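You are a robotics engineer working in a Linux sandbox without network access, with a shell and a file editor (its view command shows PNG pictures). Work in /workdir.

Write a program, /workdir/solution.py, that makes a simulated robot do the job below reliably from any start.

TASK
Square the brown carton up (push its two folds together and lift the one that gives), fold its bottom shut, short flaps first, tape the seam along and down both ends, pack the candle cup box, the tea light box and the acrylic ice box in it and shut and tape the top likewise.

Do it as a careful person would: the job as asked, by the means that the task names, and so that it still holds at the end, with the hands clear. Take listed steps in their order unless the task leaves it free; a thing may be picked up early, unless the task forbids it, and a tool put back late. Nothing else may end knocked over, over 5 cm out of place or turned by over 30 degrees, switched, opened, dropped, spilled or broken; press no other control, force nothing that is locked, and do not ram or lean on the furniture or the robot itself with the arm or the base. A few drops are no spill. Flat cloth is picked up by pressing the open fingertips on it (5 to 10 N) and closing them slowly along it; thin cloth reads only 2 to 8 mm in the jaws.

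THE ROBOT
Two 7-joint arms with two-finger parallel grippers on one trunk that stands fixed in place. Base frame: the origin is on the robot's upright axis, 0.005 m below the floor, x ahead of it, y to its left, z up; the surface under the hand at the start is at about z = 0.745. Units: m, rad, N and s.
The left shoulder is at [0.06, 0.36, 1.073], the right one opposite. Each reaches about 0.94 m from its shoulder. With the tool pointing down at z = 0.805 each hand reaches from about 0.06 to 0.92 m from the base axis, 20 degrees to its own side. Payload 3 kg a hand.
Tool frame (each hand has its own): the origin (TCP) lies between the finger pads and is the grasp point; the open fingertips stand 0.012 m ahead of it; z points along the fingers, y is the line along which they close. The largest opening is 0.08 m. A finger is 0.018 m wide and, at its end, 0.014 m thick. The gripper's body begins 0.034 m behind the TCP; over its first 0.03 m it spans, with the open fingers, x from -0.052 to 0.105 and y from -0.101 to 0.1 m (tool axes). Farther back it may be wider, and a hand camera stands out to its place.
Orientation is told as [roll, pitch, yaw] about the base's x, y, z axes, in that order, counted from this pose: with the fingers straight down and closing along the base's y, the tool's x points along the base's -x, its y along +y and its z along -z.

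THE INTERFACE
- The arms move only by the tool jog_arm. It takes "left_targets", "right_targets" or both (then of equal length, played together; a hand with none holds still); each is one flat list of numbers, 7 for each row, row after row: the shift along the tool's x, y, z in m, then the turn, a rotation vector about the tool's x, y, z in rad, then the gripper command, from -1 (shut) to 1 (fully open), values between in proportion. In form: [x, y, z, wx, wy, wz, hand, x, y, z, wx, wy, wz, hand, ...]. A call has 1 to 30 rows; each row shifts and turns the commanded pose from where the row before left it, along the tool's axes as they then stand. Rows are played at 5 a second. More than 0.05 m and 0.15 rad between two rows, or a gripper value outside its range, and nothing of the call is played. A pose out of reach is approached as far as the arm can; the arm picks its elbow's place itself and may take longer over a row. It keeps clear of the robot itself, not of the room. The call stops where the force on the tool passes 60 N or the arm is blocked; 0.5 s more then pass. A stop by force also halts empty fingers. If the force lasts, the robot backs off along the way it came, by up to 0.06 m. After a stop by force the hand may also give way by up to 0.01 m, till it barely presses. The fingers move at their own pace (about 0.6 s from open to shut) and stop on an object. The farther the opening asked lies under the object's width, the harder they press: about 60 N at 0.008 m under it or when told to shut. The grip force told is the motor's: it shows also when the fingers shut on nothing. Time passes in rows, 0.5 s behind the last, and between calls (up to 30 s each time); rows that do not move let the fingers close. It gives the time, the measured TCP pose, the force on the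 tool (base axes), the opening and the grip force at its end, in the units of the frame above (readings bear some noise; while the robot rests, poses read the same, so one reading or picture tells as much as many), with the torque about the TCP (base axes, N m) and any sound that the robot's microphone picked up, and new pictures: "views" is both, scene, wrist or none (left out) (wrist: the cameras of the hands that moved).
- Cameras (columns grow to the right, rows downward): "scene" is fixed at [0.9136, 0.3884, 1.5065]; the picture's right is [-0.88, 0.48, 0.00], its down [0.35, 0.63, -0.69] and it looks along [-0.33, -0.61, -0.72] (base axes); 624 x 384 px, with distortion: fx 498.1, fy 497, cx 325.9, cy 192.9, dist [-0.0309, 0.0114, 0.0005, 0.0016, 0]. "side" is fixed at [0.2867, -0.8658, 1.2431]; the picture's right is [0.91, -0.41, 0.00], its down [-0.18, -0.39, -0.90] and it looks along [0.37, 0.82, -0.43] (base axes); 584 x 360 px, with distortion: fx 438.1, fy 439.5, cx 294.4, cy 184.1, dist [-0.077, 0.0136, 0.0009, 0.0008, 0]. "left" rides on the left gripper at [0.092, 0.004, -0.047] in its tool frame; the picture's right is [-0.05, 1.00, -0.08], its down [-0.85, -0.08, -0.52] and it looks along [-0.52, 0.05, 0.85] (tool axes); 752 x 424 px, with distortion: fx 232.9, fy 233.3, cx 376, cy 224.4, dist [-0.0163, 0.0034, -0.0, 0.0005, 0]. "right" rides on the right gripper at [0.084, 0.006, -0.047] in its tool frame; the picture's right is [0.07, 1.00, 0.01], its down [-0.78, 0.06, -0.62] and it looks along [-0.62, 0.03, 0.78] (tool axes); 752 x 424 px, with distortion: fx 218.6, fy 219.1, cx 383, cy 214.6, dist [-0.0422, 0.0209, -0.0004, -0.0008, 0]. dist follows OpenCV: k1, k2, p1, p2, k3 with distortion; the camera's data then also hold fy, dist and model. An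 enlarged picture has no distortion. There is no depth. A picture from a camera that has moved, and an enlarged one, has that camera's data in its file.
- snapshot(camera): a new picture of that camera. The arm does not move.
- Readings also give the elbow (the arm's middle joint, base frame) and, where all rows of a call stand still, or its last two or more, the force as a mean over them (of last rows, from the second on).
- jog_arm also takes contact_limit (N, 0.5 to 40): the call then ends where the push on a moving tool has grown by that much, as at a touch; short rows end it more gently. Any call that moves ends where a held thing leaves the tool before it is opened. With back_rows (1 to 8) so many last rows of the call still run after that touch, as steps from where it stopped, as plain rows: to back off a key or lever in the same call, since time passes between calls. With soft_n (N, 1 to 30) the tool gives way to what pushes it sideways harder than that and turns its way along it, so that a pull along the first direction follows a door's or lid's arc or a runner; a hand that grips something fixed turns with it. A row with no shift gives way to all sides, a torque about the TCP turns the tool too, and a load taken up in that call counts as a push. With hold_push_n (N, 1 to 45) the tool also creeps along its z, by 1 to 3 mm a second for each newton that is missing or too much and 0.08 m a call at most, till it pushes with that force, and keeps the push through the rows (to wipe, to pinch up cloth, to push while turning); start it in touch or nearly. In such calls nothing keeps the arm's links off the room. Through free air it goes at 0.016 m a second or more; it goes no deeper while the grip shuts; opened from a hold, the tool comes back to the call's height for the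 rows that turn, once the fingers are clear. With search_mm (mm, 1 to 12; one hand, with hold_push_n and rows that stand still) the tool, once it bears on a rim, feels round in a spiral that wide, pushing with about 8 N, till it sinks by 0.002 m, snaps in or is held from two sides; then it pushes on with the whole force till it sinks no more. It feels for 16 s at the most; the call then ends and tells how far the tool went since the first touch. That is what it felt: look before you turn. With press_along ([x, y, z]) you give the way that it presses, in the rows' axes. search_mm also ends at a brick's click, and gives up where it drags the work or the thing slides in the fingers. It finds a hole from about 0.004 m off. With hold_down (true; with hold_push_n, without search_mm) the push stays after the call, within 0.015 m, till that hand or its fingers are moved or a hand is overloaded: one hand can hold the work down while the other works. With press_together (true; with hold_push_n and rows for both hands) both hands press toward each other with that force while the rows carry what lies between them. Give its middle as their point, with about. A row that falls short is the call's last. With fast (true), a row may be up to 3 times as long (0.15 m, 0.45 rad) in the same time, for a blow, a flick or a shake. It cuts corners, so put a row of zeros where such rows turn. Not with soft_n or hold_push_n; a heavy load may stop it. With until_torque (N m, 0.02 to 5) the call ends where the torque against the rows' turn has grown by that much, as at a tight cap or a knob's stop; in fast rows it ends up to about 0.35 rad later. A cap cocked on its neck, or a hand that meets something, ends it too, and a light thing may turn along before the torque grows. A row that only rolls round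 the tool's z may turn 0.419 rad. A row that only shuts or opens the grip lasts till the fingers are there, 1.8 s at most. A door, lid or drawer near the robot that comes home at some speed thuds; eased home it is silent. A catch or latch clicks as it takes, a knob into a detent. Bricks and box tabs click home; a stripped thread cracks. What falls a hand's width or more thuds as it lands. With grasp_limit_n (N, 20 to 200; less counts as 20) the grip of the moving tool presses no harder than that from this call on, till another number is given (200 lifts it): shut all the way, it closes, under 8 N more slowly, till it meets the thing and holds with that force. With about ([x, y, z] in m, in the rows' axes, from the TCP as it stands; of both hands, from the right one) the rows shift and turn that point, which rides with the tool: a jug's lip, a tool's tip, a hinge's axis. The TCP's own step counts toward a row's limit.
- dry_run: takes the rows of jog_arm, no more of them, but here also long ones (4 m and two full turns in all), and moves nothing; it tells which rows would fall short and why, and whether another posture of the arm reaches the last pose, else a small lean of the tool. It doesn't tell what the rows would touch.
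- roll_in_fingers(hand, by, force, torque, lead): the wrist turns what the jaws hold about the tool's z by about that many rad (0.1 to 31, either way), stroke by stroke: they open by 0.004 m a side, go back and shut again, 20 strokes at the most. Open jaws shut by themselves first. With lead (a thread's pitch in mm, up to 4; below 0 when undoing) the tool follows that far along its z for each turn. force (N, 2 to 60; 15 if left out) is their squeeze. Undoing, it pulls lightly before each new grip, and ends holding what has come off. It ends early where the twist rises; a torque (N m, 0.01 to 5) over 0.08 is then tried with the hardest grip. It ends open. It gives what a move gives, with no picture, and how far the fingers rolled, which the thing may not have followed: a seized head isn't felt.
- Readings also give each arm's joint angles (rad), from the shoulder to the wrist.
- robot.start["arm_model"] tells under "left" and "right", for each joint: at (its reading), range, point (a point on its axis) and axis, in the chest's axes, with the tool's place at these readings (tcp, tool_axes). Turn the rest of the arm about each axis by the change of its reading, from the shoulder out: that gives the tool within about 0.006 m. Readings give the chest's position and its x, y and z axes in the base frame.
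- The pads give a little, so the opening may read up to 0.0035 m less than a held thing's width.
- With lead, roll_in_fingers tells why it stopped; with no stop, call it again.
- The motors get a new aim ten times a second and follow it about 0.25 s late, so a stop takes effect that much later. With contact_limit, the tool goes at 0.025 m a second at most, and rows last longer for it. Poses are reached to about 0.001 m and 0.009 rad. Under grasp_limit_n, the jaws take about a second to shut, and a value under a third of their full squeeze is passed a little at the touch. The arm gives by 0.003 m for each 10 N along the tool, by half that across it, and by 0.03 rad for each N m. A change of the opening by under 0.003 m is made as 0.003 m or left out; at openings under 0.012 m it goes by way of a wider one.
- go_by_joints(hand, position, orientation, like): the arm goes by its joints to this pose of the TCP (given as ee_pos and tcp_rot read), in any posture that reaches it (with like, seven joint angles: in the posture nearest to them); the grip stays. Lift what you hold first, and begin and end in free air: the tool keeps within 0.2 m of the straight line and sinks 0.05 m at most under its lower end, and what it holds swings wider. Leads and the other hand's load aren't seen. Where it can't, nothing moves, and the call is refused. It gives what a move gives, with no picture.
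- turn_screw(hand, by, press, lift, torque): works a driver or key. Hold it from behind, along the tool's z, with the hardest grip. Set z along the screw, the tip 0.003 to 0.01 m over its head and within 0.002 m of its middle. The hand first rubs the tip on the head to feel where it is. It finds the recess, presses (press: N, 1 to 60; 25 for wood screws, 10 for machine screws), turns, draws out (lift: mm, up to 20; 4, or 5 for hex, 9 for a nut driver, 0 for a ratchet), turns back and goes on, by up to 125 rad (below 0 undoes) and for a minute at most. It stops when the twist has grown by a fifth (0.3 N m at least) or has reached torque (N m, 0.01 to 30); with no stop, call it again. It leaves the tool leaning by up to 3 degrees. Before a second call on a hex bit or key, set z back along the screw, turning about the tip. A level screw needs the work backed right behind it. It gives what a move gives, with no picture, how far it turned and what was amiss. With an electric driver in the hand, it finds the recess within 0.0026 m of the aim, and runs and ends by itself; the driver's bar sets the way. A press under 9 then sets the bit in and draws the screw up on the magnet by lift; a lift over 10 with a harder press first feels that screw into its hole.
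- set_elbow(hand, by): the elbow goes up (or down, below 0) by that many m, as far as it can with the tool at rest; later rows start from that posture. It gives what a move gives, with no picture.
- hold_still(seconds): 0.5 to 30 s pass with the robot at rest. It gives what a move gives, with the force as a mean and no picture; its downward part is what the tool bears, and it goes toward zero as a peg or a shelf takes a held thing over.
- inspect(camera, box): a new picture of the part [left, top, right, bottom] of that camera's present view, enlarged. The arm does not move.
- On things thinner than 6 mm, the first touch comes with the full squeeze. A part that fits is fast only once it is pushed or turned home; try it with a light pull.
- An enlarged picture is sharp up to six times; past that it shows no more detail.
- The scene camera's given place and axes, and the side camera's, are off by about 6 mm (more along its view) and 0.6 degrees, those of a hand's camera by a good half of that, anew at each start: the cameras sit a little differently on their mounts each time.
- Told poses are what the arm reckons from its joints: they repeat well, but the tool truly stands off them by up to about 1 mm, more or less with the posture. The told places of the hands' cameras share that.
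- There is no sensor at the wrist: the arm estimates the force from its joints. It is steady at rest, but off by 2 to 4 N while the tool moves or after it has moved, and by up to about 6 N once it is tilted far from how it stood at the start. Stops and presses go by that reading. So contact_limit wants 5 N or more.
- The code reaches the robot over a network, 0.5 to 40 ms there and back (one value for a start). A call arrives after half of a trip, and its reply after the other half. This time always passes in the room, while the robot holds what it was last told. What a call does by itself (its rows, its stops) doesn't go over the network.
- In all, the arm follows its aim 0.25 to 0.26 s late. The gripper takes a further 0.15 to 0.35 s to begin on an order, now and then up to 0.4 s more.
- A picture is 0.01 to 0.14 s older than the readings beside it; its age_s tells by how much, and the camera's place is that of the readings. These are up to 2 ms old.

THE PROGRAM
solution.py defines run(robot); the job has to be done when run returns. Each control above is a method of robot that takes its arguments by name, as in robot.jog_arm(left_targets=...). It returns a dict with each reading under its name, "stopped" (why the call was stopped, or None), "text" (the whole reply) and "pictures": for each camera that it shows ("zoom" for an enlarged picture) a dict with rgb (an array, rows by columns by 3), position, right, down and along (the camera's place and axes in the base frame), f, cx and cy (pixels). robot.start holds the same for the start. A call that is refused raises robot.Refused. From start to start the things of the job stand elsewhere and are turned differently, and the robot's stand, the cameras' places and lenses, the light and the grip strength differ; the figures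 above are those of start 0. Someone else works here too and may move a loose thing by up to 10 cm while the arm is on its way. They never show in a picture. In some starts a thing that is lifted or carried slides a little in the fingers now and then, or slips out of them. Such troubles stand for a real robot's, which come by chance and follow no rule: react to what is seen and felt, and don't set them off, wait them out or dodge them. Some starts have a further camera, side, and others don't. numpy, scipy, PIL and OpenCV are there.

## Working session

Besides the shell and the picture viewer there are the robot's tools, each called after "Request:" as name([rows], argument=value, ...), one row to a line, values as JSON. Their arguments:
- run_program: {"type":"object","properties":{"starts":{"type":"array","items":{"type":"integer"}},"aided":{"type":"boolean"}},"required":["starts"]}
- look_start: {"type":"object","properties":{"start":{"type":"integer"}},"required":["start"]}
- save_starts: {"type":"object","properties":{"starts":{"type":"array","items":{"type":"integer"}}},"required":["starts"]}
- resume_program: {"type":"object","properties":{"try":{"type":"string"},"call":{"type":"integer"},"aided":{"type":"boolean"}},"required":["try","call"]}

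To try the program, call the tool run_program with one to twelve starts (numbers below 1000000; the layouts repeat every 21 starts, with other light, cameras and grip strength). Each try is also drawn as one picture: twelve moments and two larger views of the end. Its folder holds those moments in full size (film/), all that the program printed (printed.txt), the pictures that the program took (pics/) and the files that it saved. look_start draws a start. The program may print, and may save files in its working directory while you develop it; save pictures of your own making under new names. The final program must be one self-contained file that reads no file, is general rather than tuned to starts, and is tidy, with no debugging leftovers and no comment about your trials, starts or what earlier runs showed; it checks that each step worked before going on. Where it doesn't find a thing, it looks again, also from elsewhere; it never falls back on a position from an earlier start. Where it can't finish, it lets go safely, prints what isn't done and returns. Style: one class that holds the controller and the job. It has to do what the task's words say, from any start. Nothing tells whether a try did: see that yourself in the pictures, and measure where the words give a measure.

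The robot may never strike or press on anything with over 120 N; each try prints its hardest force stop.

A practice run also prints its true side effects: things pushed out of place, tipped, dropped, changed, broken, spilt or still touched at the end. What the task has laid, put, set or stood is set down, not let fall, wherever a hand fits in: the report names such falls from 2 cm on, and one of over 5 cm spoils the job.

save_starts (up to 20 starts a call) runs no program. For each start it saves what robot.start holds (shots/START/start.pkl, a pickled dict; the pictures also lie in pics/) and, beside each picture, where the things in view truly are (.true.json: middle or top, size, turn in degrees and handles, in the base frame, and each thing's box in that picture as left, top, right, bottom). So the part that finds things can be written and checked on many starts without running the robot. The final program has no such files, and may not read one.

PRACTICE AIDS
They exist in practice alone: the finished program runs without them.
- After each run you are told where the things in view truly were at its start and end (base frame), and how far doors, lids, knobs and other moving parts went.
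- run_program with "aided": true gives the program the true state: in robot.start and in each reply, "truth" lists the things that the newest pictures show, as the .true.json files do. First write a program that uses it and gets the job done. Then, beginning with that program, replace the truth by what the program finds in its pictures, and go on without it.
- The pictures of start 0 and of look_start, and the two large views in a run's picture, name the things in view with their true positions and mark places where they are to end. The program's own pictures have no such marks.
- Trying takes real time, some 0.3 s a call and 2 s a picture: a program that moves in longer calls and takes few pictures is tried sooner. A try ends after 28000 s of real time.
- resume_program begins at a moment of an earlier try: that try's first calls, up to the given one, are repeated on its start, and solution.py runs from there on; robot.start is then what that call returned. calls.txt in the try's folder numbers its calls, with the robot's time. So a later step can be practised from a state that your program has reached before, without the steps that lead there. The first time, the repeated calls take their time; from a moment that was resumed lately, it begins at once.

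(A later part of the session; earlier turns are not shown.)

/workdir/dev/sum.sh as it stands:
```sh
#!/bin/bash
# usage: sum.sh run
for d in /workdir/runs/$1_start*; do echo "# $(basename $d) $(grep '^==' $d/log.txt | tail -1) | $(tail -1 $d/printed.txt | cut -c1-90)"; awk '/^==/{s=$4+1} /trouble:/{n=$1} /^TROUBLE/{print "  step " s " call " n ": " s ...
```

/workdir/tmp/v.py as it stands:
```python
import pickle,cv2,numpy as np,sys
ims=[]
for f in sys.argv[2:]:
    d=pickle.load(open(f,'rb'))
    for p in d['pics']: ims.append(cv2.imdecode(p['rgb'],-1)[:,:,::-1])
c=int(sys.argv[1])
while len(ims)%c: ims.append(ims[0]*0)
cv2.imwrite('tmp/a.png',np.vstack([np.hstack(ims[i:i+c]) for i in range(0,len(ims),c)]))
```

Request:
run_program(starts=[17,177,178,179,180,181,182,183,184,185,186,187])

```text
start 17: the program ran to its end; ended at 290 s after 107 calls; force stops 0; side effects: none; picture: runs/138_start17/film.png
truly, at the start (base frame, m): candle cup box middle [0.588, 0.131, 0.752], turned -18.0 degrees; brown carton inside top [0.522, -0.129, 0.802], turned -156.0 degrees; tea light box middle [0.403, 0.076, 0.75], turned 114.0 degrees; acrylic ice box middle [0.646, 0.025, 0.751], turned 23.0 degrees; brown carton left top flap middle [0.598, -0.233, 0.739], turned to 0.0 degrees (shut 90.0, open 0.0); brown carton front top flap middle [0.574, -0.247, 0.732], turned to 0.0 degrees (shut 90.0, open 0.0); brown carton back top flap middle [0.451, -0.302, 0.741], turned to 0.0 degrees (shut 90.0, open 0.0); brown carton left wall middle [0.565, -0.158, 0.739], turned to 2.0 degrees (shut 90.0, open 0.0); brown carton right top flap middle [0.424, -0.309, 0.735], turned to -0.0 degrees (shut 90.0, open 0.0); brown carton back wall middle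 [0.416, -0.224, 0.741], turned to 178.0 degrees (shut 90.0, open 0.0); red tape gun middle [0.491, -0.492, 0.76], turned 54.0 degrees; brown carton right wall middle [0.391, -0.235, 0.735], turned to 2.0 degrees (shut 90.0, open 0.0); brown carton left bottom flap middle [0.532, -0.084, 0.739], turned to 0.0 degrees (shut 90.0, open 0.0); brown carton front bottom flap middle [0.506, -0.092, 0.732], turned to 0.0 degrees (shut 90.0, open 0.0); leaflet middle [0.832, -0.343, 0.863], turned -99.0 degrees; brown carton back bottom flap middle [0.382, -0.146, 0.741], turned to 0.0 degrees (shut 90.0, open 0.0)
truly, at the end (base frame, m): brown carton middle [0.54, -0.169, 0.732], turned -156.0 degrees; candle cup box middle [0.588, 0.131, 0.752], turned -18.0 degrees; brown carton inside top [0.522, -0.129, 0.802], turned -156.0 degrees; tea light box middle [0.403, 0.076, 0.75], turned 114.0 degrees; acrylic ice box middle [0.646, 0.025, 0.751], turned 23.0 degrees; red tape gun middle [0.486, -0.49, 0.76], turned 51.0 degrees; brown carton back top flap middle [0.451, -0.302, 0.741], turned to 0.0 degrees (shut 90.0, open 0.0); brown carton right top flap middle [0.424, -0.309, 0.735], turned to -0.0 degrees (shut 90.0, open 0.0)
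truly, parts that move: brown carton left top flap turns from 90 (shut) to 0 (open) degrees: 0 at the start, 0 to 0 on the way, 0 at the end; brown carton front top flap turns from 90 (shut) to 0 (open) degrees: 0 at the start, 0 to 0 on the way, 0 at the end; brown carton back top flap turns from 90 (shut) to 0 (open) degrees: 0 at the start, 0 to 0 on the way, 0 at the end; brown carton left wall turns from 90 (shut) to 0 (open) degrees: 2 at the start, 2 to 2 on the way, 2 at the end; brown carton right top flap turns from 90 (shut) to 0 (open) degrees: -0 at the start, -0 to -0 on the way, -0 at the end; brown carton back wall turns from 90 (shut) to 0 (open) degrees: 178 at the start, 178 to 178 on the way, 178 at the end; brown carton right wall turns from 90 (shut) to 0 (open) degrees: 2 at the start, 2 to 2 on the way, 2 at the end; brown carton left bottom flap turns from 90 (shut) to 0 (open) degrees: 0 at the start, 0 to 0 on the way, 0 at the end

start 177: the program ran to its end; ended at 1420 s after 527 calls; force stops 0; side effects: none; picture: runs/138_start177/film.png
truly, at the start (base frame, m): brown carton middle [0.708, -0.217, 0.737], turned -78.0 degrees; candle cup box middle [0.46, -0.111, 0.756], turned 132.0 degrees; brown carton inside top [0.665, -0.226, 0.806], turned -78.0 degrees; tea light box middle [0.517, -0.03, 0.754], turned -67.0 degrees; acrylic ice box middle [0.641, 0.012, 0.755], turned -65.0 degrees; brown carton back bottom flap middle [0.652, -0.366, 0.745], turned to 0.0 degrees (shut 90.0, open 0.0); brown carton right bottom flap middle [0.661, -0.392, 0.739], turned to -0.0 degrees (shut 90.0, open 0.0); brown carton front bottom flap middle [0.625, -0.234, 0.737], turned to 0.0 degrees (shut 90.0,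 open 0.0); brown carton left bottom flap middle [0.623, -0.206, 0.743], turned to 0.0 degrees (shut 90.0, open 0.0); brown carton back wall middle [0.735, -0.349, 0.745], turned to 178.0 degrees (shut 90.0, open 0.0); brown carton right wall middle [0.741, -0.376, 0.739], turned to 2.0 degrees (shut 90.0, open 0.0); brown carton left wall middle [0.703, -0.19, 0.743], turned to 2.0 degrees (shut 90.0, open 0.0); brown carton back top flap middle [0.818, -0.332, 0.745], turned to 0.0 degrees (shut 90.0, open 0.0); brown carton right top flap middle [0.82, -0.36, 0.739], turned to -0.0 degrees (shut 90.0, open 0.0); brown carton front top flap middle [0.792, -0.2, 0.737], turned to 0.0 degrees (shut 90.0, open 0.0); brown carton left top flap middle [0.782, -0.174, 0.743], turned to 0.0 degrees (shut 90.0, open 0.0)
truly, at the end (base frame, m): brown carton middle [0.559, -0.201, 0.787], turned -170.0 degrees; candle cup box middle [0.587, -0.129, 0.763], turned -79.0 degrees; brown carton inside top [0.547, -0.133, 0.743], turned -170.0 degrees; tea light box middle [0.51, -0.146, 0.761], turned 103.0 degrees; acrylic ice box middle [0.57, -0.132, 0.804], turned 102.0 degrees; door lever middle [0.886, 0.616, 1.016], turned to -0.0 degrees (shut 0.0, open 40.0)
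truly, parts that move: brown carton back bottom flap turns from 90 (shut) to 0 (open) degrees: 0 at the start, -29.8 to 90.3 on the way, 90 at the end; brown carton right bottom flap turns from 90 (shut) to 0 (open) degrees: -0 at the start, -23.4 to 116 on the way, 89.7 at the end; brown carton front bottom flap turns from 90 (shut) to 0 (open) degrees: 0 at the start, -0.6 to 90.4 on the way, 90 at the end; brown carton left bottom flap turns from 90 (shut) to 0 (open) degrees: 0 at the start, -26 to 115.3 on the way, 89.7 at the end; brown carton back wall turns from 90 (shut) to 0 (open) degrees: 178 at the start, 45.2 to 178 on the way, 91.3 at the end; brown carton right wall turns from 90 (shut) to 0 (open) degrees: 2 at the start, 2 to 134.8 on the way, 88.7 at the end; brown carton left wall turns from 90 (shut) to 0 (open) degrees: 2 at the start, 2 to 134.8 on the way, 88.7 at the end; brown carton back top flap turns from 90 (shut) to 0 (open) degrees: 0 at the start, -55.6 to 90.2 on the way, 90.2 at the end
The carton is packed, shut and taped.

start 178: the program ran to its end; ended at 1496 s after 549 calls; force stops 0; side effects: none; picture: runs/138_start178/film.png
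truly, at the start (base frame, m): brown carton middle [0.656, 0.088, 0.733], turned 64.0 degrees; candle cup box middle [0.524, 0.375, 0.752], turned -117.0 degrees; brown carton inside top [0.696, 0.068, 0.802], turned 64.0 degrees; tea light box middle [0.417, 0.244, 0.75], turned -151.0 degrees; acrylic ice box middle [0.387, 0.137, 0.751], turned -33.0 degrees; brown carton left bottom flap middle [0.717, 0.027, 0.739], turned to 0.0 degrees (shut 90.0, open 0.0); brown carton left wall middle [0.644, 0.063, 0.739], turned to 2.0 degrees (shut 90.0, open 0.0); brown carton front bottom flap middle [0.733, 0.05, 0.733], turned to 0.0 degrees (shut 90.0, open 0.0); brown carton back top flap middle [0.639, 0.246, 0.742], turned to 0.0 degrees (shut 90.0, open 0.0); brown carton right top flap middle [0.655, 0.269, 0.735], turned to -0.0 degrees (shut 90.0, open 0.0); brown carton left top flap middle [0.571, 0.099, 0.739], turned to 0.0 degrees (shut 90.0, open 0.0); brown carton front top flap middle [0.58, 0.125, 0.733], turned to 0.0 degrees (shut 90.0, open 0.0); red tape gun middle [0.919, -0.005, 0.76], turned 67.0 degrees; brown carton back wall middle [0.716, 0.209, 0.742], turned to 178.0 degrees (shut 90.0, open 0.0); brown carton back bottom flap middle [0.792, 0.171, 0.742], turned to 0.0 degrees (shut 90.0, open 0.0)
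truly, at the end (base frame, m): brown carton middle [0.483, 0.228, 0.784], turned 11.0 degrees; candle cup box middle [0.534, 0.162, 0.759], turned 99.0 degrees; brown carton inside top [0.496, 0.16, 0.739], turned 11.0 degrees; tea light box middle [0.462, 0.148, 0.757], turned 102.0 degrees; acrylic ice box middle [0.524, 0.16, 0.8], turned -79.0 degrees; brown carton front top flap middle [0.49, 0.194, 0.834], turned to 90.4 degrees (shut 90.0, open 0.0); brown carton right top flap middle [0.558, 0.171, 0.83], turned to 90.0 degrees (shut 90.0, open 0.0); brown carton left top flap middle [0.435, 0.148, 0.83], turned to 90.0 degrees (shut 90.0, open 0.0)
truly, parts that move: brown carton left bottom flap turns from 90 (shut) to 0 (open) degrees: 0 at the start, -27 to 116.9 on the way, 89.7 at the end; brown carton left wall turns from 90 (shut) to 0 (open) degrees: 2 at the start, 2 to 135 on the way, 89.8 at the end; brown carton front bottom flap turns from 90 (shut) to 0 (open) degrees: 0 at the start, -2.5 to 90.4 on the way, 90 at the end; brown carton back top flap turns from 90 (shut) to 0 (open) degrees: 0 at the start, -54.1 to 90.3 on the way, 90.2 at the end; brown carton right top flap turns from 90 (shut) to 0 (open) degrees: -0 at the start, -54.4 to 95.2 on the way, 90 at the end; brown carton left top flap turns from 90 (shut) to 0 (open) degrees: 0 at the start, -54.5 to 91.5 on the way, 90 at the end; brown carton front top flap turns from 90 (shut) to 0 (open) degrees: 0 at the start, -54.5 to 90.4 on the way, 90.4 at the end; brown carton back wall turns from 90 (shut) to 0 (open) degrees: 178 at the start, 45 to 178 on the way, 90.2 at the end
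The carton is packed, shut and taped.

start 179: the program ran to its end; ended at 1297 s after 492 calls; force stops 0; side effects: none; picture: runs/138_start179/film.png
truly, at the start (base frame, m): brown carton middle [0.671, -0.113, 0.742], turned -52.0 degrees; candle cup box middle [0.545, 0.049, 0.761], turned 116.0 degrees; brown carton inside top [0.636, -0.141, 0.811], turned -52.0 degrees; tea light box middle [0.427, 0.02, 0.759], turned -131.0 degrees; acrylic ice box middle [0.681, 0.115, 0.76], turned -74.0 degrees; brown carton left bottom flap middle [0.591, -0.142, 0.748], turned to 0.0 degrees (shut 90.0, open 0.0); brown carton front bottom flap middle [0.605, -0.166, 0.742], turned to 0.0 degrees (shut 90.0, open 0.0); brown carton left top flap middle [0.718, -0.041, 0.748], turned to 0.0 degrees (shut 90.0, open 0.0); brown carton back bottom flap middle [0.689, -0.272, 0.751], turned to 0.0 degrees (shut 90.0, open 0.0); leaflet middle [0.976, 0.159, 0.873], turned -50.0 degrees; brown carton right bottom flap middle [0.709, -0.291, 0.744], turned to -0.0 degrees (shut 90.0, open 0.0); brown carton front top flap middle [0.738, -0.061, 0.742], turned to 0.0 degrees (shut 90.0, open 0.0); brown carton left wall middle [0.654, -0.092, 0.748], turned to 2.0 degrees (shut 90.0, open 0.0); brown carton back wall middle [0.755, -0.219, 0.751], turned to 178.0 degrees (shut 90.0, open 0.0); brown carton right wall middle [0.773, -0.241, 0.744], turned to 2.0 degrees (shut 90.0, open 0.0)
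truly, at the end (base frame, m): brown carton middle [0.563, -0.087, 0.793], turned -179.0 degrees; candle cup box middle [0.597, -0.015, 0.768], turned -88.0 degrees; brown carton inside top [0.562, -0.017, 0.748], turned -179.0 degrees; tea light box middle [0.522, -0.017, 0.766], turned -90.0 degrees; acrylic ice box middle [0.586, -0.016, 0.809], turned -87.0 degrees; door lever middle [0.803, 0.75, 1.021], turned to -0.0 degrees (shut 0.0, open 40.0)
truly, parts that move: brown carton left bottom flap turns from 90 (shut) to 0 (open) degrees: 0 at the start, -25.2 to 114.1 on the way, 89.7 at the end; brown carton front bottom flap turns from 90 (shut) to 0 (open) degrees: 0 at the start, 0 to 90.4 on the way, 90 at the end; brown carton left top flap turns from 90 (shut) to 0 (open) degrees: 0 at the start, -54.2 to 91.5 on the way, 90 at the end; brown carton back bottom flap turns from 90 (shut) to 0 (open) degrees: 0 at the start, -17.1 to 90.3 on the way, 90 at the end; brown carton right bottom flap turns from 90 (shut) to 0 (open) degrees: -0 at the start, -24.2 to 115.4 on the way, 89.7 at the end; brown carton front top flap turns from 90 (shut) to 0 (open) degrees: 0 at the start, -53.8 to 90.2 on the way, 90.2 at the end; brown carton left wall turns from 90 (shut) to 0 (open) degrees: 2 at the start, 2 to 135 on the way, 89.8 at the end; brown carton back wall turns from 90 (shut) to 0 (open) degrees: 178 at the start, 45 to 178 on the way, 90.2 at the end
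The carton is packed, shut and taped.

start 180: the program ran to its end; ended at 1407 s after 528 calls; force stops 1, the hardest at 60 N; side effects: none; picture: runs/138_start180/film.png
truly, at the start (base frame, m): brown carton middle [0.694, -0.22, 0.746], turned -44.0 degrees; candle cup box middle [0.433, -0.109, 0.765], turned 149.0 degrees; brown carton inside top [0.663, -0.252, 0.815], turned -44.0 degrees; tea light box middle [0.492, 0.027, 0.763], turned 38.0 degrees; acrylic ice box middle [0.564, -0.039, 0.764], turned -26.0 degrees; brown carton left bottom flap middle [0.618, -0.259, 0.752], turned to 0.0 degrees (shut 90.0, open 0.0); brown carton front bottom flap middle [0.635, -0.281, 0.746], turned to 0.0 degrees (shut 90.0, open 0.0); brown carton back bottom flap middle [0.731, -0.375, 0.755], turned to 0.0 degrees (shut 90.0, open 0.0); brown carton right bottom flap middle [0.753, -0.392, 0.748], turned to -0.0 degrees (shut 90.0, open 0.0); brown carton left wall middle [0.674, -0.201, 0.752], turned to 2.0 degrees (shut 90.0, open 0.0); brown carton left top flap middle [0.731, -0.143, 0.752], turned to 0.0 degrees (shut 90.0, open 0.0); brown carton back wall middle [0.791, -0.314, 0.755], turned to 178.0 degrees (shut 90.0, open 0.0); brown carton right wall middle [0.81, -0.334, 0.748], turned to 2.0 degrees (shut 90.0, open 0.0); brown carton front top flap middle [0.754, -0.159, 0.746], turned to 0.0 degrees (shut 90.0, open 0.0)
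truly, at the end (base frame, m): brown carton middle [0.595, -0.102, 0.797], turned -179.0 degrees; candle cup box middle [0.637, -0.031, 0.772], turned 91.0 degrees; tea light box middle [0.555, -0.037, 0.77], turned -87.0 degrees; acrylic ice box middle [0.619, -0.035, 0.813], turned -88.0 degrees; door lever middle [0.812, 0.642, 1.025], turned to -0.0 degrees (shut 0.0, open 40.0); door middle [0.647, 0.879, 1.003], turned to 0.0 degrees (shut 0.0, open 100.0)
truly, parts that move: brown carton left bottom flap turns from 90 (shut) to 0 (open) degrees: 0 at the start, -24.3 to 115.3 on the way, 89.7 at the end; brown carton front bottom flap turns from 90 (shut) to 0 (open) degrees: 0 at the start, -0.4 to 90.4 on the way, 90 at the end; brown carton back bottom flap turns from 90 (shut) to 0 (open) degrees: 0 at the start, -14.8 to 90.3 on the way, 90 at the end; brown carton right bottom flap turns from 90 (shut) to 0 (open) degrees: -0 at the start, -24.7 to 115 on the way, 89.7 at the end; brown carton left wall turns from 90 (shut) to 0 (open) degrees: 2 at the start, 2 to 135 on the way, 89.9 at the end; brown carton left top flap turns from 90 (shut) to 0 (open) degrees: 0 at the start, -54.5 to 90.8 on the way, 89.8 at the end; brown carton back wall turns from 90 (shut) to 0 (open) degrees: 178 at the start, 45 to 178 on the way, 90.1 at the end; brown carton right wall turns from 90 (shut) to 0 (open) degrees: 2 at the start, 2 to 135 on the way, 89.9 at the end
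The carton is packed, shut and taped.

start 181: the program ran to its end; ended at 1445 s after 542 calls; force stops 0; side effects: none; picture: runs/138_start181/film.png
truly, at the start (base frame, m): brown carton middle [0.564, -0.093, 0.742], turned -14.0 degrees; candle cup box middle [0.702, 0.075, 0.762], turned 83.0 degrees; brown carton inside top [0.553, -0.136, 0.812], turned -14.0 degrees; tea light box middle [0.631, 0.121, 0.76], turned -104.0 degrees; acrylic ice box middle [0.488, 0.17, 0.761], turned 55.0 degrees; red tape gun middle [0.541, -0.353, 0.77], turned 57.0 degrees; brown carton left bottom flap middle [0.517, -0.165, 0.749], turned to 0.0 degrees (shut 90.0, open 0.0); brown carton front bottom flap middle [0.543, -0.175, 0.742], turned to 0.0 degrees (shut 90.0, open 0.0); brown carton back bottom flap middle [0.674, -0.209, 0.751], turned to 0.0 degrees (shut 90.0, open 0.0); brown carton left wall middle [0.537, -0.086, 0.749], turned to 2.0 degrees (shut 90.0, open 0.0); brown carton right bottom flap middle [0.702, -0.212, 0.745], turned to -0.0 degrees (shut 90.0, open 0.0); brown carton back wall middle [0.695, -0.126, 0.751], turned to 178.0 degrees (shut 90.0, open 0.0); brown carton left top flap middle [0.557, -0.007, 0.749], turned to 0.0 degrees (shut 90.0, open 0.0); brown carton front top flap middle [0.585, -0.01, 0.742], turned to 0.0 degrees (shut 90.0, open 0.0); brown carton back top flap middle [0.716, -0.044, 0.751], turned to 0.0 degrees (shut 90.0, open 0.0)
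truly, at the end (base frame, m): brown carton middle [0.609, -0.088, 0.793], turned -180.0 degrees; candle cup box middle [0.649, -0.024, 0.769], turned -90.0 degrees; brown carton inside top [0.609, -0.018, 0.748], turned -180.0 degrees; tea light box middle [0.568, -0.024, 0.767], turned 90.0 degrees; acrylic ice box middle [0.633, -0.023, 0.81], turned -89.0 degrees; red tape gun middle [0.542, -0.352, 0.77], turned 58.0 degrees
truly, parts that move: brown carton left bottom flap turns from 90 (shut) to 0 (open) degrees: 0 at the start, -24.3 to 115.1 on the way, 89.7 at the end; brown carton front bottom flap turns from 90 (shut) to 0 (open) degrees: 0 at the start, -0.4 to 90.4 on the way, 90 at the end; brown carton back bottom flap turns from 90 (shut) to 0 (open) degrees: 0 at the start, -36.4 to 90.3 on the way, 90 at the end; brown carton left wall turns from 90 (shut) to 0 (open) degrees: 2 at the start, 2 to 135 on the way, 89.7 at the end; brown carton right bottom flap turns from 90 (shut) to 0 (open) degrees: -0 at the start, -24.7 to 116.4 on the way, 89.7 at the end; brown carton back wall turns from 90 (shut) to 0 (open) degrees: 178 at the start, 45 to 178 on the way, 90.3 at the end; brown carton left top flap turns from 90 (shut) to 0 (open) degrees: 0 at the start, -54.5 to 91.8 on the way, 90 at the end; brown carton front top flap turns from 90 (shut) to 0 (open) degrees: 0 at the start, -54.2 to 90.3 on the way, 90.2 at the end
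The carton is packed, shut and taped.

start 182: the program ran to its end; ended at 1311 s after 496 calls; force stops 0; side effects: none; picture: runs/138_start182/film.png
truly, at the start (base frame, m): brown carton middle [0.459, -0.099, 0.744], turned -120.0 degrees; candle cup box middle [0.45, 0.085, 0.764], turned 69.0 degrees; brown carton inside top [0.42, -0.077, 0.814], turned -120.0 degrees; tea light box middle [0.356, 0.135, 0.762], turned -171.0 degrees; acrylic ice box middle [0.643, 0.102, 0.763], turned -143.0 degrees; brown carton left top flap middle [0.543, -0.117, 0.751], turned to 0.0 degrees (shut 90.0, open 0.0); brown carton front top flap middle [0.532, -0.143, 0.744], turned to 0.0 degrees (shut 90.0, open 0.0); brown carton back top flap middle [0.464, -0.259, 0.753], turned to 0.0 degrees (shut 90.0, open 0.0); brown carton left wall middle [0.473, -0.076, 0.751], turned to 2.0 degrees (shut 90.0, open 0.0); brown carton back wall middle [0.39, -0.216, 0.753], turned to 178.0 degrees (shut 90.0, open 0.0); brown carton right top flap middle [0.446, -0.281, 0.747], turned to -0.0 degrees (shut 90.0, open 0.0); brown carton right wall middle [0.376, -0.24, 0.747], turned to 2.0 degrees (shut 90.0, open 0.0); brown carton left bottom flap middle [0.403, -0.034, 0.751], turned to 0.0 degrees (shut 90.0, open 0.0); brown carton front bottom flap middle [0.385, -0.056, 0.744], turned to 0.0 degrees (shut 90.0, open 0.0); brown carton back bottom flap middle [0.317, -0.173, 0.753], turned to 0.0 degrees (shut 90.0, open 0.0); brown carton right bottom flap middle [0.306, -0.198, 0.747], turned to -0.0 degrees (shut 90.0, open 0.0)
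truly, at the end (base frame, m): brown carton middle [0.494, -0.007, 0.795], turned -170.0 degrees; candle cup box middle [0.518, 0.071, 0.771], turned 102.0 degrees; brown carton inside top [0.482, 0.061, 0.75], turned -170.0 degrees; tea light box middle [0.443, 0.055, 0.769], turned 98.0 degrees; acrylic ice box middle [0.503, 0.067, 0.812], turned 100.0 degrees; red tape gun middle [0.459, -0.442, 0.772], turned 13.0 degrees
truly, parts that move: brown carton left top flap turns from 90 (shut) to 0 (open) degrees: 0 at the start, -53.7 to 92.9 on the way, 90 at the end; brown carton front top flap turns from 90 (shut) to 0 (open) degrees: 0 at the start, -53.9 to 90.3 on the way, 90.3 at the end; brown carton back top flap turns from 90 (shut) to 0 (open) degrees: 0 at the start, -53.6 to 90.4 on the way, 90.4 at the end; brown carton left wall turns from 90 (shut) to 0 (open) degrees: 2 at the start, 2 to 134.3 on the way, 87.9 at the end; brown carton back wall turns from 90 (shut) to 0 (open) degrees: 178 at the start, 45.7 to 178 on the way, 92.1 at the end; brown carton right top flap turns from 90 (shut) to 0 (open) degrees: -0 at the start, -54.1 to 91.2 on the way, 90 at the end; brown carton right wall turns from 90 (shut) to 0 (open) degrees: 2 at the start, 2 to 134.3 on the way, 87.9 at the end; brown carton left bottom flap turns from 90 (shut) to 0 (open) degrees: 0 at the start, -22.7 to 117.5 on the way, 89.7 at the end
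The carton is packed, shut and taped.

start 183: the program ran to its end; ended at 1451 s after 550 calls; force stops 0; side effects: none; picture: runs/138_start183/film.png
truly, at the start (base frame, m): brown carton middle [0.671, -0.304, 0.746], turned -30.0 degrees; candle cup box middle [0.533, -0.148, 0.765], turned 15.0 degrees; brown carton inside top [0.649, -0.342, 0.815], turned -30.0 degrees; tea light box middle [0.604, 0.04, 0.763], turned -58.0 degrees; acrylic ice box middle [0.772, -0.041, 0.764], turned 49.0 degrees; brown carton left bottom flap middle [0.607, -0.36, 0.752], turned to 0.0 degrees (shut 90.0, open 0.0); brown carton front bottom flap middle [0.629, -0.377, 0.746], turned to 0.0 degrees (shut 90.0, open 0.0); brown carton left wall middle [0.647, -0.29, 0.752], turned to 2.0 degrees (shut 90.0, open 0.0)
truly, at the end (base frame, m): brown carton middle [0.595, -0.132, 0.797], turned -180.0 degrees; candle cup box middle [0.635, -0.058, 0.772], turned 91.0 degrees; brown carton inside top [0.595, -0.062, 0.752], turned -180.0 degrees; tea light box middle [0.555, -0.064, 0.77], turned 91.0 degrees; acrylic ice box middle [0.62, -0.063, 0.813], turned -88.0 degrees; door middle [0.687, 0.851, 1.003], turned to 0.0 degrees (shut 0.0, open 100.0); door lever middle [0.852, 0.614, 1.025], turned to -0.0 degrees (shut 0.0, open 40.0)
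truly, parts that move: brown carton left bottom flap turns from 90 (shut) to 0 (open) degrees: 0 at the start, -23 to 113 on the way, 89.7 at the end; brown carton front bottom flap turns from 90 (shut) to 0 (open) degrees: 0 at the start, -0.3 to 90.4 on the way, 90 at the end; brown carton left wall turns from 90 (shut) to 0 (open) degrees: 2 at the start, 2 to 134.5 on the way, 89.5 at the end; brown carton back wall turns from 90 (shut) to 0 (open) degrees: 178 at the start, 45.5 to 178 on the way, 90.5 at the end; brown carton left top flap turns from 90 (shut) to 0 (open) degrees: 0 at the start, -53.2 to 89.8 on the way, 89.8 at the end; brown carton front top flap turns from 90 (shut) to 0 (open) degrees: 0 at the start, -53.2 to 90 on the way, 90 at the end; brown carton back top flap turns from 90 (shut) to 0 (open) degrees: 0 at the start, -53.5 to 90.2 on the way, 90.2 at the end; brown carton back bottom flap turns from 90 (shut) to 0 (open) degrees: 0 at the start, -13 to 90.3 on the way, 90 at the end
The carton is packed, shut and taped.

start 184: the program ran to its end; ended at 956 s after 314 calls; force stops 0; side effects: none; picture: runs/138_start184/film.png
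truly, at the start (base frame, m): brown carton middle [0.633, -0.108, 0.739], turned -49.0 degrees; candle cup box middle [0.797, 0.009, 0.758], turned 81.0 degrees; brown carton inside top [0.599, -0.137, 0.808], turned -49.0 degrees; tea light box middle [0.603, 0.132, 0.756], turned 58.0 degrees; acrylic ice box middle [0.516, 0.178, 0.757], turned 110.0 degrees; brown carton front bottom flap middle [0.568, -0.163, 0.739], turned to 0.0 degrees (shut 90.0, open 0.0); brown carton left bottom flap middle [0.553, -0.14, 0.745], turned to 0.0 degrees (shut 90.0, open 0.0); brown carton back bottom flap middle [0.656, -0.266, 0.747], turned to 0.0 degrees (shut 90.0, open 0.0); brown carton right bottom flap middle [0.677, -0.284, 0.741], turned to -0.0 degrees (shut 90.0, open 0.0); brown carton left wall middle [0.615, -0.087, 0.745], turned to 2.0 degrees (shut 90.0, open 0.0); brown carton back wall middle [0.72, -0.21, 0.747], turned to 178.0 degrees (shut 90.0, open 0.0); brown carton right wall middle [0.739, -0.231, 0.741], turned to 2.0 degrees (shut 90.0, open 0.0); brown carton left top flap middle [0.676, -0.034, 0.745], turned to 0.0 degrees (shut 90.0, open 0.0); brown carton front top flap middle [0.697, -0.053, 0.739], turned to 0.0 degrees (shut 90.0, open 0.0); red tape gun middle [0.688, -0.446, 0.766], turned -41.0 degrees; brown carton back top flap middle [0.785, -0.155, 0.747], turned to 0.0 degrees (shut 90.0, open 0.0)
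truly, at the end (base frame, m): brown carton middle [0.608, 0.084, 0.856], turned -180.0 degrees; candle cup box middle [0.452, -0.532, 0.758], turned 81.0 degrees; brown carton inside top [0.608, 0.015, 0.9], turned -180.0 degrees; tea light box middle [0.8, 0.162, 0.756], turned 28.0 degrees; acrylic ice box middle [0.487, -0.286, 0.757], turned 140.0 degrees
truly, parts that move: brown carton front bottom flap turns from 90 (shut) to 0 (open) degrees: 0 at the start, -0.3 to 85.4 on the way, 48.1 at the end; brown carton left bottom flap turns from 90 (shut) to 0 (open) degrees: 0 at the start, -26.3 to 112.2 on the way, 86.6 at the end; brown carton back bottom flap turns from 90 (shut) to 0 (open) degrees: 0 at the start, -33.4 to 90.3 on the way, 50 at the end; brown carton right bottom flap turns from 90 (shut) to 0 (open) degrees: -0 at the start, -23.3 to 116.4 on the way, 86.6 at the end; brown carton left wall turns from 90 (shut) to 0 (open) degrees: 2 at the start, 2 to 133.8 on the way, 89.9 at the end; brown carton back wall turns from 90 (shut) to 0 (open) degrees: 178 at the start, 46.2 to 178 on the way, 90.1 at the end; brown carton right wall turns from 90 (shut) to 0 (open) degrees: 2 at the start, 2 to 133.8 on the way, 89.9 at the end; brown carton left top flap turns from 90 (shut) to 0 (open) degrees: 0 at the start, -1.5 to 1.3 on the way, 1.3 at the end
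Stopped (stopped in row 4 (right hand): the held thing left the tool; the commanded pose is now the measured one). Not done: taping the bottom, and all that follows it.

start 185: the program ran to its end; ended at 1336 s after 500 calls; force stops 0; side effects: none; picture: runs/138_start185/film.png
truly, at the start (base frame, m): brown carton middle [0.54, -0.17, 0.732], turned -156.0 degrees; candle cup box middle [0.588, 0.131, 0.752], turned -18.0 degrees; brown carton inside top [0.522, -0.129, 0.802], turned -156.0 degrees; tea light box middle [0.403, 0.076, 0.75], turned 114.0 degrees; acrylic ice box middle [0.646, 0.024, 0.751], turned 23.0 degrees; brown carton front top flap middle [0.574, -0.248, 0.732], turned to 0.0 degrees (shut 90.0, open 0.0); brown carton left top flap middle [0.598, -0.233, 0.739], turned to 0.0 degrees (shut 90.0, open 0.0); brown carton back top flap middle [0.45, -0.302, 0.741], turned to 0.0 degrees (shut 90.0, open 0.0); brown carton right top flap middle [0.424, -0.309, 0.735], turned to -0.0 degrees (shut 90.0, open 0.0); brown carton left wall middle [0.565, -0.159, 0.739], turned to 2.0 degrees (shut 90.0, open 0.0); brown carton back wall middle [0.416, -0.224, 0.741], turned to 178.0 degrees (shut 90.0, open 0.0); red tape gun middle [0.491, -0.492, 0.76], turned 53.0 degrees; brown carton right wall middle [0.391, -0.235, 0.735], turned to 2.0 degrees (shut 90.0, open 0.0); brown carton left bottom flap middle [0.532, -0.084, 0.739], turned to 0.0 degrees (shut 90.0, open 0.0); brown carton front bottom flap middle [0.506, -0.092, 0.732], turned to 0.0 degrees (shut 90.0, open 0.0); brown carton back bottom flap middle [0.382, -0.146, 0.741], turned to 0.0 degrees (shut 90.0, open 0.0)
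truly, at the end (base frame, m): brown carton middle [0.56, 0.084, 0.783], turned 0.0 degrees; candle cup box middle [0.6, 0.014, 0.759], turned 93.0 degrees; brown carton inside top [0.561, 0.014, 0.738], turned 0.0 degrees; tea light box middle [0.525, 0.012, 0.757], turned 90.0 degrees; acrylic ice box middle [0.588, 0.01, 0.8], turned -89.0 degrees; red tape gun middle [0.489, -0.496, 0.76], turned 53.0 degrees
truly, parts that move: brown carton front top flap turns from 90 (shut) to 0 (open) degrees: 0 at the start, -54.9 to 90.3 on the way, 90.3 at the end; brown carton left top flap turns from 90 (shut) to 0 (open) degrees: 0 at the start, -54.4 to 93.7 on the way, 90 at the end; brown carton back top flap turns from 90 (shut) to 0 (open) degrees: 0 at the start, -53 to 90.2 on the way, 90.2 at the end; brown carton right top flap turns from 90 (shut) to 0 (open) degrees: -0 at the start, -53.9 to 94.9 on the way, 90 at the end; brown carton left wall turns from 90 (shut) to 0 (open) degrees: 2 at the start, 2 to 134.7 on the way, 88.8 at the end; brown carton back wall turns from 90 (shut) to 0 (open) degrees: 178 at the start, 45.3 to 178 on the way, 91.2 at the end; brown carton right wall turns from 90 (shut) to 0 (open) degrees: 2 at the start, 2 to 134.7 on the way, 88.8 at the end; brown carton left bottom flap turns from 90 (shut) to 0 (open) degrees: 0 at the start, -25.2 to 109.8 on the way, 89.7 at the end
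The carton is packed, shut and taped.

start 186: the program ran to its end; ended at 1333 s after 504 calls; force stops 0; side effects: none; picture: runs/138_start186/film.png
truly, at the start (base frame, m): brown carton middle [0.468, -0.132, 0.737], turned -101.0 degrees; candle cup box middle [0.475, 0.135, 0.756], turned -91.0 degrees; brown carton inside top [0.424, -0.123, 0.806], turned -101.0 degrees; tea light box middle [0.348, 0.121, 0.754], turned 72.0 degrees; acrylic ice box middle [0.615, 0.145, 0.755], turned 53.0 degrees; brown carton back top flap middle [0.526, -0.28, 0.745], turned to 0.0 degrees (shut 90.0, open 0.0); leaflet middle [0.818, -0.153, 0.868], turned -88.0 degrees; brown carton front top flap middle [0.552, -0.148, 0.737], turned to 0.0 degrees (shut 90.0, open 0.0); brown carton left top flap middle [0.553, -0.12, 0.743], turned to 0.0 degrees (shut 90.0, open 0.0); brown carton back wall middle [0.442, -0.264, 0.745], turned to 178.0 degrees (shut 90.0, open 0.0); brown carton right wall middle [0.437, -0.291, 0.739], turned to 2.0 degrees (shut 90.0, open 0.0); red tape gun middle [0.46, -0.459, 0.764], turned 28.0 degrees; brown carton left wall middle [0.473, -0.105, 0.743], turned to 2.0 degrees (shut 90.0, open 0.0); brown carton back bottom flap middle [0.359, -0.248, 0.745], turned to 0.0 degrees (shut 90.0, open 0.0); brown carton right bottom flap middle [0.357, -0.276, 0.739], turned to -0.0 degrees (shut 90.0, open 0.0); brown carton front bottom flap middle [0.385, -0.116, 0.737], turned to 0.0 degrees (shut 90.0, open 0.0)
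truly, at the end (base frame, m): brown carton middle [0.475, 0.016, 0.787], turned -169.0 degrees; candle cup box middle [0.506, 0.088, 0.763], turned -80.0 degrees; brown carton inside top [0.463, 0.084, 0.743], turned -169.0 degrees; tea light box middle [0.428, 0.073, 0.761], turned -80.0 degrees; acrylic ice box middle [0.489, 0.079, 0.804], turned -78.0 degrees; red tape gun middle [0.454, -0.459, 0.764], turned 28.0 degrees
truly, parts that move: brown carton back top flap turns from 90 (shut) to 0 (open) degrees: 0 at the start, -54.9 to 90.4 on the way, 90.4 at the end; brown carton front top flap turns from 90 (shut) to 0 (open) degrees: 0 at the start, -53.5 to 90.3 on the way, 90.2 at the end; brown carton left top flap turns from 90 (shut) to 0 (open) degrees: 0 at the start, -54.2 to 95.9 on the way, 90 at the end; brown carton back wall turns from 90 (shut) to 0 (open) degrees: 178 at the start, 45 to 178 on the way, 89.2 at the end; brown carton right wall turns from 90 (shut) to 0 (open) degrees: 2 at the start, 2 to 135 on the way, 90.8 at the end; brown carton left wall turns from 90 (shut) to 0 (open) degrees: 2 at the start, 2 to 135 on the way, 90.8 at the end; brown carton back bottom flap turns from 90 (shut) to 0 (open) degrees: 0 at the start, -32.4 to 90.3 on the way, 90 at the end; brown carton right bottom flap turns from 90 (shut) to 0 (open) degrees: -0 at the start, -23.9 to 116.4 on the way, 89.7 at the end
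The carton is packed, shut and taped.

start 187: the program ran to its end; ended at 1400 s after 530 calls; force stops 0; side effects: none; picture: runs/138_start187/film.png
truly, at the start (base frame, m): brown carton middle [0.398, -0.128, 0.735], turned -89.0 degrees; candle cup box middle [0.542, 0.036, 0.754], turned 70.0 degrees; brown carton inside top [0.353, -0.129, 0.804], turned -89.0 degrees; tea light box middle [0.46, 0.14, 0.752], turned -47.0 degrees; acrylic ice box middle [0.694, 0.088, 0.753], turned -102.0 degrees; brown carton back top flap middle [0.486, -0.261, 0.743], turned to 0.0 degrees (shut 90.0, open 0.0); brown carton back wall middle [0.4, -0.263, 0.743], turned to 178.0 degrees (shut 90.0, open 0.0); brown carton right wall middle [0.401, -0.291, 0.737], turned to 2.0 degrees (shut 90.0, open 0.0); brown carton front top flap middle [0.483, -0.127, 0.735], turned to 0.0 degrees (shut 90.0, open 0.0); brown carton left top flap middle [0.478, -0.099, 0.741], turned to 0.0 degrees (shut 90.0, open 0.0); brown carton left wall middle [0.397, -0.101, 0.741], turned to 2.0 degrees (shut 90.0, open 0.0); brown carton back bottom flap middle [0.315, -0.265, 0.743], turned to 0.0 degrees (shut 90.0, open 0.0); brown carton right bottom flap middle [0.32, -0.292, 0.737], turned to -0.0 degrees (shut 90.0, open 0.0); brown carton front bottom flap middle [0.313, -0.13, 0.735], turned to 0.0 degrees (shut 90.0, open 0.0); brown carton left bottom flap middle [0.316, -0.102, 0.741], turned to 0.0 degrees (shut 90.0, open 0.0); leaflet middle [0.794, -0.275, 0.866], turned -107.0 degrees
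truly, at the end (base frame, m): brown carton middle [0.52, -0.035, 0.785], turned -175.0 degrees; candle cup box middle [0.555, 0.036, 0.761], turned 96.0 degrees; brown carton inside top [0.513, 0.034, 0.741], turned -175.0 degrees; tea light box middle [0.473, 0.027, 0.759], turned 95.0 degrees; acrylic ice box middle [0.539, 0.035, 0.802], turned -84.0 degrees; red tape gun middle [0.463, -0.52, 0.762], turned -57.0 degrees
truly, parts that move: brown carton back top flap turns from 90 (shut) to 0 (open) degrees: 0 at the start, -53.8 to 90.4 on the way, 90.4 at the end; brown carton back wall turns from 90 (shut) to 0 (open) degrees: 178 at the start, 45 to 178 on the way, 90.1 at the end; brown carton right wall turns from 90 (shut) to 0 (open) degrees: 2 at the start, 2 to 135 on the way, 89.9 at the end; brown carton front top flap turns from 90 (shut) to 0 (open) degrees: 0 at the start, -54.2 to 90.3 on the way, 90.3 at the end; brown carton left top flap turns from 90 (shut) to 0 (open) degrees: 0 at the start, -54.7 to 95.5 on the way, 90 at the end; brown carton left wall turns from 90 (shut) to 0 (open) degrees: 2 at the start, 2 to 135 on the way, 89.9 at the end; brown carton back bottom flap turns from 90 (shut) to 0 (open) degrees: 0 at the start, -20.7 to 90.3 on the way, 90 at the end; brown carton right bottom flap turns from 90 (shut) to 0 (open) degrees: -0 at the start, -24.2 to 116.7 on the way, 89.7 at the end
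The carton is packed, shut and taped.
```

```bash
cd /workdir && dev/sum.sh 138 2>&1 | cut -c1-170; grep -B3 -A2 "its limit" runs/138_start180/log.txt | cut -c1-220; sed -n '/step 11/,$p' runs/138_start184/log.txt | sed 's/  */ /g' | grep -v "carton: at\|found: carton" | cut -c1-200
```

```text
# 138_start17  | 
# 138_start177 == 527 step 28 home t=1420 | The carton is packed, shut and taped.
# 138_start178 == 549 step 28 home t=1496 | The carton is packed, shut and taped.
  step 20 call 371: follow < travel < look_from < approach < set_in < pack stopped in row 4 (left hand): the held thing left the tool; the commanded pose is now the measu
# 138_start179 == 492 step 28 home t=1297 | The carton is packed, shut and taped.
# 138_start180 == 528 step 28 home t=1407 | The carton is packed, shut and taped.
# 138_start181 == 542 step 28 home t=1445 | The carton is packed, shut and taped.
  step 2 call 19: approach < take < bring < clear_away < make_room < make_room_to_open the candle cup box has been moved
# 138_start182 == 496 step 28 home t=1311 | The carton is packed, shut and taped.
# 138_start183 == 550 step 28 home t=1451 | The carton is packed, shut and taped.
# 138_start184 == 172 step 11 make_room_to_tape t=535 | Stopped (stopped in row 4 (right hand): the held thing left the tool; the commanded pose i
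  step 12 call 184: follow < travel < hang_gun < lay_strip < tape stopped in row 28 (right hand): the held thing left the tool; the commanded pose is now the measured one
  step 12 call 206: tow < slide < bring < clear_away < ready_gun < lay_strip < tape the fingers met something beside the tape gun
  step 12 call 247: follow < move < shift < take < hang_gun < turn_gun_over < ready_gun < lay_strip < tape stopped in row 4 (right hand): the held thing left the tool; th
  step 12 call 281: follow < travel < set_down < turn_gun_over < ready_gun < lay_strip < tape stopped in row 7 (right hand): the held thing left the tool; the commanded p
  step 12 call 311: follow < move < shift < take < hang_gun < lay_strip < tape stopped in row 4 (right hand): the held thing left the tool; the commanded pose is now the 
# 138_start185 == 500 step 28 home t=1336 | The carton is packed, shut and taped.
# 138_start186 == 504 step 28 home t=1334 | The carton is packed, shut and taped.
# 138_start187 == 530 step 28 home t=1400 | The carton is packed, shut and taped.
  step 12 call 180: follow < move < shift < take < hang_gun < lay_strip < tape stopped in row 4 (right hand): the held thing left the tool; the commanded pose is now the 
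515 found: tape gun at [ 0.778 -0.525  0.773] 67.6 support 0.83
517 approach: tape gun at [ 0.778 -0.525  0.773] 67.6 | there at [ 0.777 -0.524  0.773] 66.8 | gain 0.00 support 0.68
519 towing: 0.0708 9.0 [0.0002 0.0006 0.0016] L[-0.4  1.8 -0.1] R[-1.9  0.4  8. ] | 
  [520] ['stopped in row 10 (right hand): the force on the tool passed its limit at 60 N (the readings are from after the stop); the commanded pose is now the measured on']
522 slid: 0.013 L[0.3 1.7 0.1] R[ 2.   0.  -0.4] | 
525 found: tape gun at [ 0.906 -0.51   0.773] 66.5 support 0.84
== 172 step 11 make_room_to_tape t=535
175 found: tape gun at [ 0.648 -0.434 0.766] -41.8 support 0.84
180 approach: tape gun at [ 0.648 -0.434 0.766] -41.8 | there at [ 0.649 -0.434 0.766] -41.7 | gain 0.00 support 0.59
 [184] ['heard: thud', 'stopped in row 28 (right hand): the held thing left the tool; the commanded pose is now the measured one']
184 trouble: L[-1.2 -1.5 -0.2] R[ 0. -3.7 2.2] | 
TROUBLE require:86 < follow:977 < travel:1040 < hang_gun:1614 < lay_strip:2044 < tape:2062 stopped in row 28 (right hand): the held thing left the tool; the commanded pose is now the measured one
191 approach: carton at [0.588 0.019 0.856] -174.8 ang 88.8 | there at [0.588 0.02 0.856] -174.9 ang 88.7 | gain 0.00 support 0.50
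195 clasped: 20.7054 L[0.3 8.8 1.2] R[ 1.4 -14.4 0.2] | 
202 found: tape gun at [ 0.828 -0.169 0.766] 140.4 support 0.66 twist left 0.61
205 approach: tape gun at [ 0.828 -0.169 0.766] 140.4 | there at [ 0.823 -0.173 0.766] 135.0 | gain 0.01 support 0.43
 [206] ['stopped in row 4 (right hand']
206 trouble: L[-0.8 -0.5 -2.3] R[-2.1 0.2 1.8] | 
TROUBLE require:86 < tow:1389 < slide:1434 < bring:1545 < clear_away:1570 < ready_gun:1656 < lay_strip:2041 < tape:2062 the fingers met something beside the tape gun
213 approach: carton at [0.558 0.14 0.856] -180.4 ang 90.2 | there at [0.558 0.141 0.856] -179.6 ang 89.4 | gain 0.00 support 0.51 twist right 0.71
217 clasped: 24.5022 L[ 1.6 10.9 0.8] R[ 0.3 -16.6 -0.1] | 
226 found: tape gun at [ 0.821 -0.187 0.766] 131.1 support 0.50
229 approach: tape gun at [ 0.821 -0.187 0.766] 131.1 | there at [ 0.825 -0.192 0.766] 132.6 | gain 0.09 support 0.42
234 load: tape gun at [ 0.717 -0.532 0.819] 0.0 pitch -5.1 shift [0.4 0. 7. ] support 0.48 gap 0.0221 62 N
236 lowered: [ 0.0003 -0.0003 -0.0012] L[ 1.1 -0.4 -1.6] R[-1. -0.5 -1.9] | 
244 approach: tape gun at [ 0.716 -0.532 0.766] 41.1 | there at [ 0.71 -0.534 0.766] 41.1 | gain -0.01 support 0.44
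 [247] ['stopped in row 4 (right hand): the held thing left the tool; the commanded pose is now the measured one']
247 trouble: L[-0.1 -2.3 -1.9] R[-1.6 -1.2 -0.3] | 
TROUBLE require:86 < follow:977 < move:991 < shift:994 < take:1450 < hang_gun:1613 < turn_gun_over:1637 < ready_gun:1658 < lay_strip:2041 < tape:2062 stopped in row 4 (right hand): the held thing left
255 found: tape gun at [ 0.697 -0.524 0.766] 37.1 support 0.54
260 approach: tape gun at [ 0.697 -0.524 0.766] 37.1 | there at [ 0.692 -0.528 0.766] 38.3 | gain 0.06 support 0.45
267 load: tape gun at [0.551 0.103 1.184] 0.0 pitch -3.5 shift [-2.9 0. 4.6] support 0.64 gap 0.0221 62 N
270 handed: L[ 1.5 -1.1 -0.7] R[ 1.9 -4.1 0. ] | 
275 handed: L[ 2.3 -1.8 -0.8] R[ 0. -3.8 2.7] | 
 [281] ['heard: thud', 'stopped in row 7 (right hand): the held thing left the tool; the commanded pose is now the measured one']
281 trouble: L[ 1.3 -0.8 -1.3] R[-1. -1.6 0. ] | twist right 0.84
TROUBLE require:86 < follow:977 < travel:1040 < set_down:1525 < turn_gun_over:1652 < ready_gun:1658 < lay_strip:2041 < tape:2062 stopped in row 7 (right hand): the held thing left the tool; the comman
290 found: tape gun at [ 0.706 -0.426 0.766] 96.8 support 0.84
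293 approach: tape gun at [ 0.706 -0.426 0.766] 96.8 | there at [ 0.706 -0.425 0.766] 96.7 | gain 0.00 support 0.61
298 load: tape gun at [ 0.735 -0.486 0.821] 0.0 pitch -1.3 shift [ 1.1 -0. 4.1] support 0.59 gap 0.0221 62 N
300 lowered: [ 0.0002 -0.0003 -0.001 ] L[ 0.1 0. -0.3] R[-1.4 -0.3 -2.4] | 
308 approach: tape gun at [ 0.736 -0.486 0.766] 6.8 | there at [ 0.737 -0.487 0.766] 6.8 | gain 0.00 support 0.57
 [311] ['stopped in row 4 (right hand): the held thing left the tool; the commanded pose is now the measured one']
311 trouble: L[ 0.9 -1.1 -0.7] R[-0.5 -0.8 -0.7] | 
TROUBLE require:86 < follow:977 < move:991 < shift:994 < take:1450 < hang_gun:1613 < lay_strip:2044 < tape:2062 stopped in row 4 (right hand): the held thing left the tool; the commanded pose is now t
```

```bash
cd /workdir && for d in runs/131_* runs/136_* runs/138_*; do grep -A1 "towing: 0.0[67]" $d/log.txt | grep -v "^--\|slid" | sed "s/^/${d#runs/} /; s/  */ /g; s/L\[[^]]*\]//" | cut -c1-130; done; grep -l "its limit at" runs/1[0-3]*/log.txt; sed 's/  */ /g' runs/138_start17/log.txt | grep -v "^None\|found\|approach" | cut -c1-150
```

```text
131_start154 552 towing: 0.0749 15.5 [0.0006 0.0009 0.0029]  R[0.1 3.4 4.3] | 
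131_start154 563 towing: 0.0745 14.5 [ 0.0006 -0.0001 0.0035]  R[0.1 1. 5.1] | 
131_start155 513 towing: 0.0744 27.8 [0.0002 0.0002 0.0015]  R[1.1 1.5 2.5] | 
131_start159 78 towing: 0.0711 15.6 [0.0006 0. 0.0018]  R[0.1 1.8 3.5] | 
131_start159 547 towing: 0.0711 15.2 [-0.0001 -0.0004 0.0017]  R[-2. 2.8 4.4] | 
136_start173 94 towing: 0.0703 23.1 [0.0007 0.0001 0.0021]  R[-1.5 -0.5 4.3] | 
136_start173 509 towing: 0.0702 19.0 [0.0008 0.0007 0.0024]  R[0.2 1.6 3.5] | 
136_start174 110 towing: 0.0749 18.5 [ 0.0007 -0.0002 0.0013]  R[-1.1 -0.8 0.1] | 
136_start174 529 towing: 0.0749 18.0 [0.0002 0. 0.0014]  R[-2.5 -0.8 1.1] | 
136_start175 204 towing: 0.0708 9.5 [ 0.0004 -0. 0.0021]  R[0. 1.8 5. ] | 
136_start175 598 towing: 0.0748 8.6 [0.0002 0.0002 0.0024]  R[-2.1 2.3 5.7] | 
136_start175 609 towing: 0.0748 9.6 [-0.0005 -0.0001 0.0021]  R[1.5 1.6 2.9] | 
136_start176 527 towing: 0.0736 12.6 [0.0004 0.0002 0.002 ]  R[-0.9 0.4 7.4] | 
138_start177 519 towing: 0.0739 15.9 [0.0002 0.0007 0.002 ]  R[ 3.3 -0.1 3.3] | 
138_start180 78 towing: 0.0708 8.9 [0.0003 0.0005 0.0016]  R[-1.4 1.5 2.3] | 
138_start180 519 towing: 0.0708 9.0 [0.0002 0.0006 0.0016]  R[-1.9 0.4 8. ] | 
138_start180 [520] ['stopped in row 10 (right hand): the force on the tool passed its limit at 60 N (the readings are from after t
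runs/101_start78/log.txt
runs/110_start76/log.txt
runs/118_start119/log.txt
runs/126_start143/log.txt
runs/135_start156/log.txt
runs/138_start180/log.txt
 [11] ['stopped in row 15 (left hand']
13 work: [0.56 0.016 0. ] {True: 0, False: -90} []
27 load: tape gun at [0.546 0.1 1.183] 0.0 pitch -0.3 shift [ 1.6 0. -0.4] support 0.59 gap 0.0219 58 N
30 handed: L[-0.6 0.2 2.5] R[-0.2 2. -6.8] | 
39 handed: L[-1.9 0.3 -0.4] R[ 1.7 1.2 -2.6] | 
50 load: tape gun at [ 0.456 -0.509 0.814] 0.0 pitch -5.8 shift [-2.5 -0. 4.7] support 0.37 gap 0.0219 58 N
52 lowered: [0.0005 0.0008 0.0008] L[-0.3 -0.6 0.4] R[-0.3 0.6 2.4] | 
71 load: tape gun at [0.55 0.104 1.182] 0.0 pitch -3.6 shift [-1. -0. 5.2] support 0.63 gap 0.0219 58 N
74 handed: L[-1. 0.2 1.4] R[-0.1 0.1 -6.5] | 
83 handed: L[-0.9 -0.6 0.6] R[-0.5 1.7 -1.7] | 
95 load: tape gun at [ 0.474 -0.533 0.819] 0.0 pitch 0.2 shift [ 1.2 -0. 0.1] support 0.49 gap 0.0219 58 N
 [97] ['stopped in row 6 (right hand']
97 lowered: [0.0011 0.0004 0.0024] L[-0.1 -1.4 0.3] R[-2. 1.8 0.4] | 
```

```bash
cd /workdir && python3 tmp/v.py 2 runs/138_start184/look_205.pkl runs/138_start184/look_244.pkl runs/138_start184/look_267.pkl runs/138_start184/look_308.pkl
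```

```text
(no output)
```

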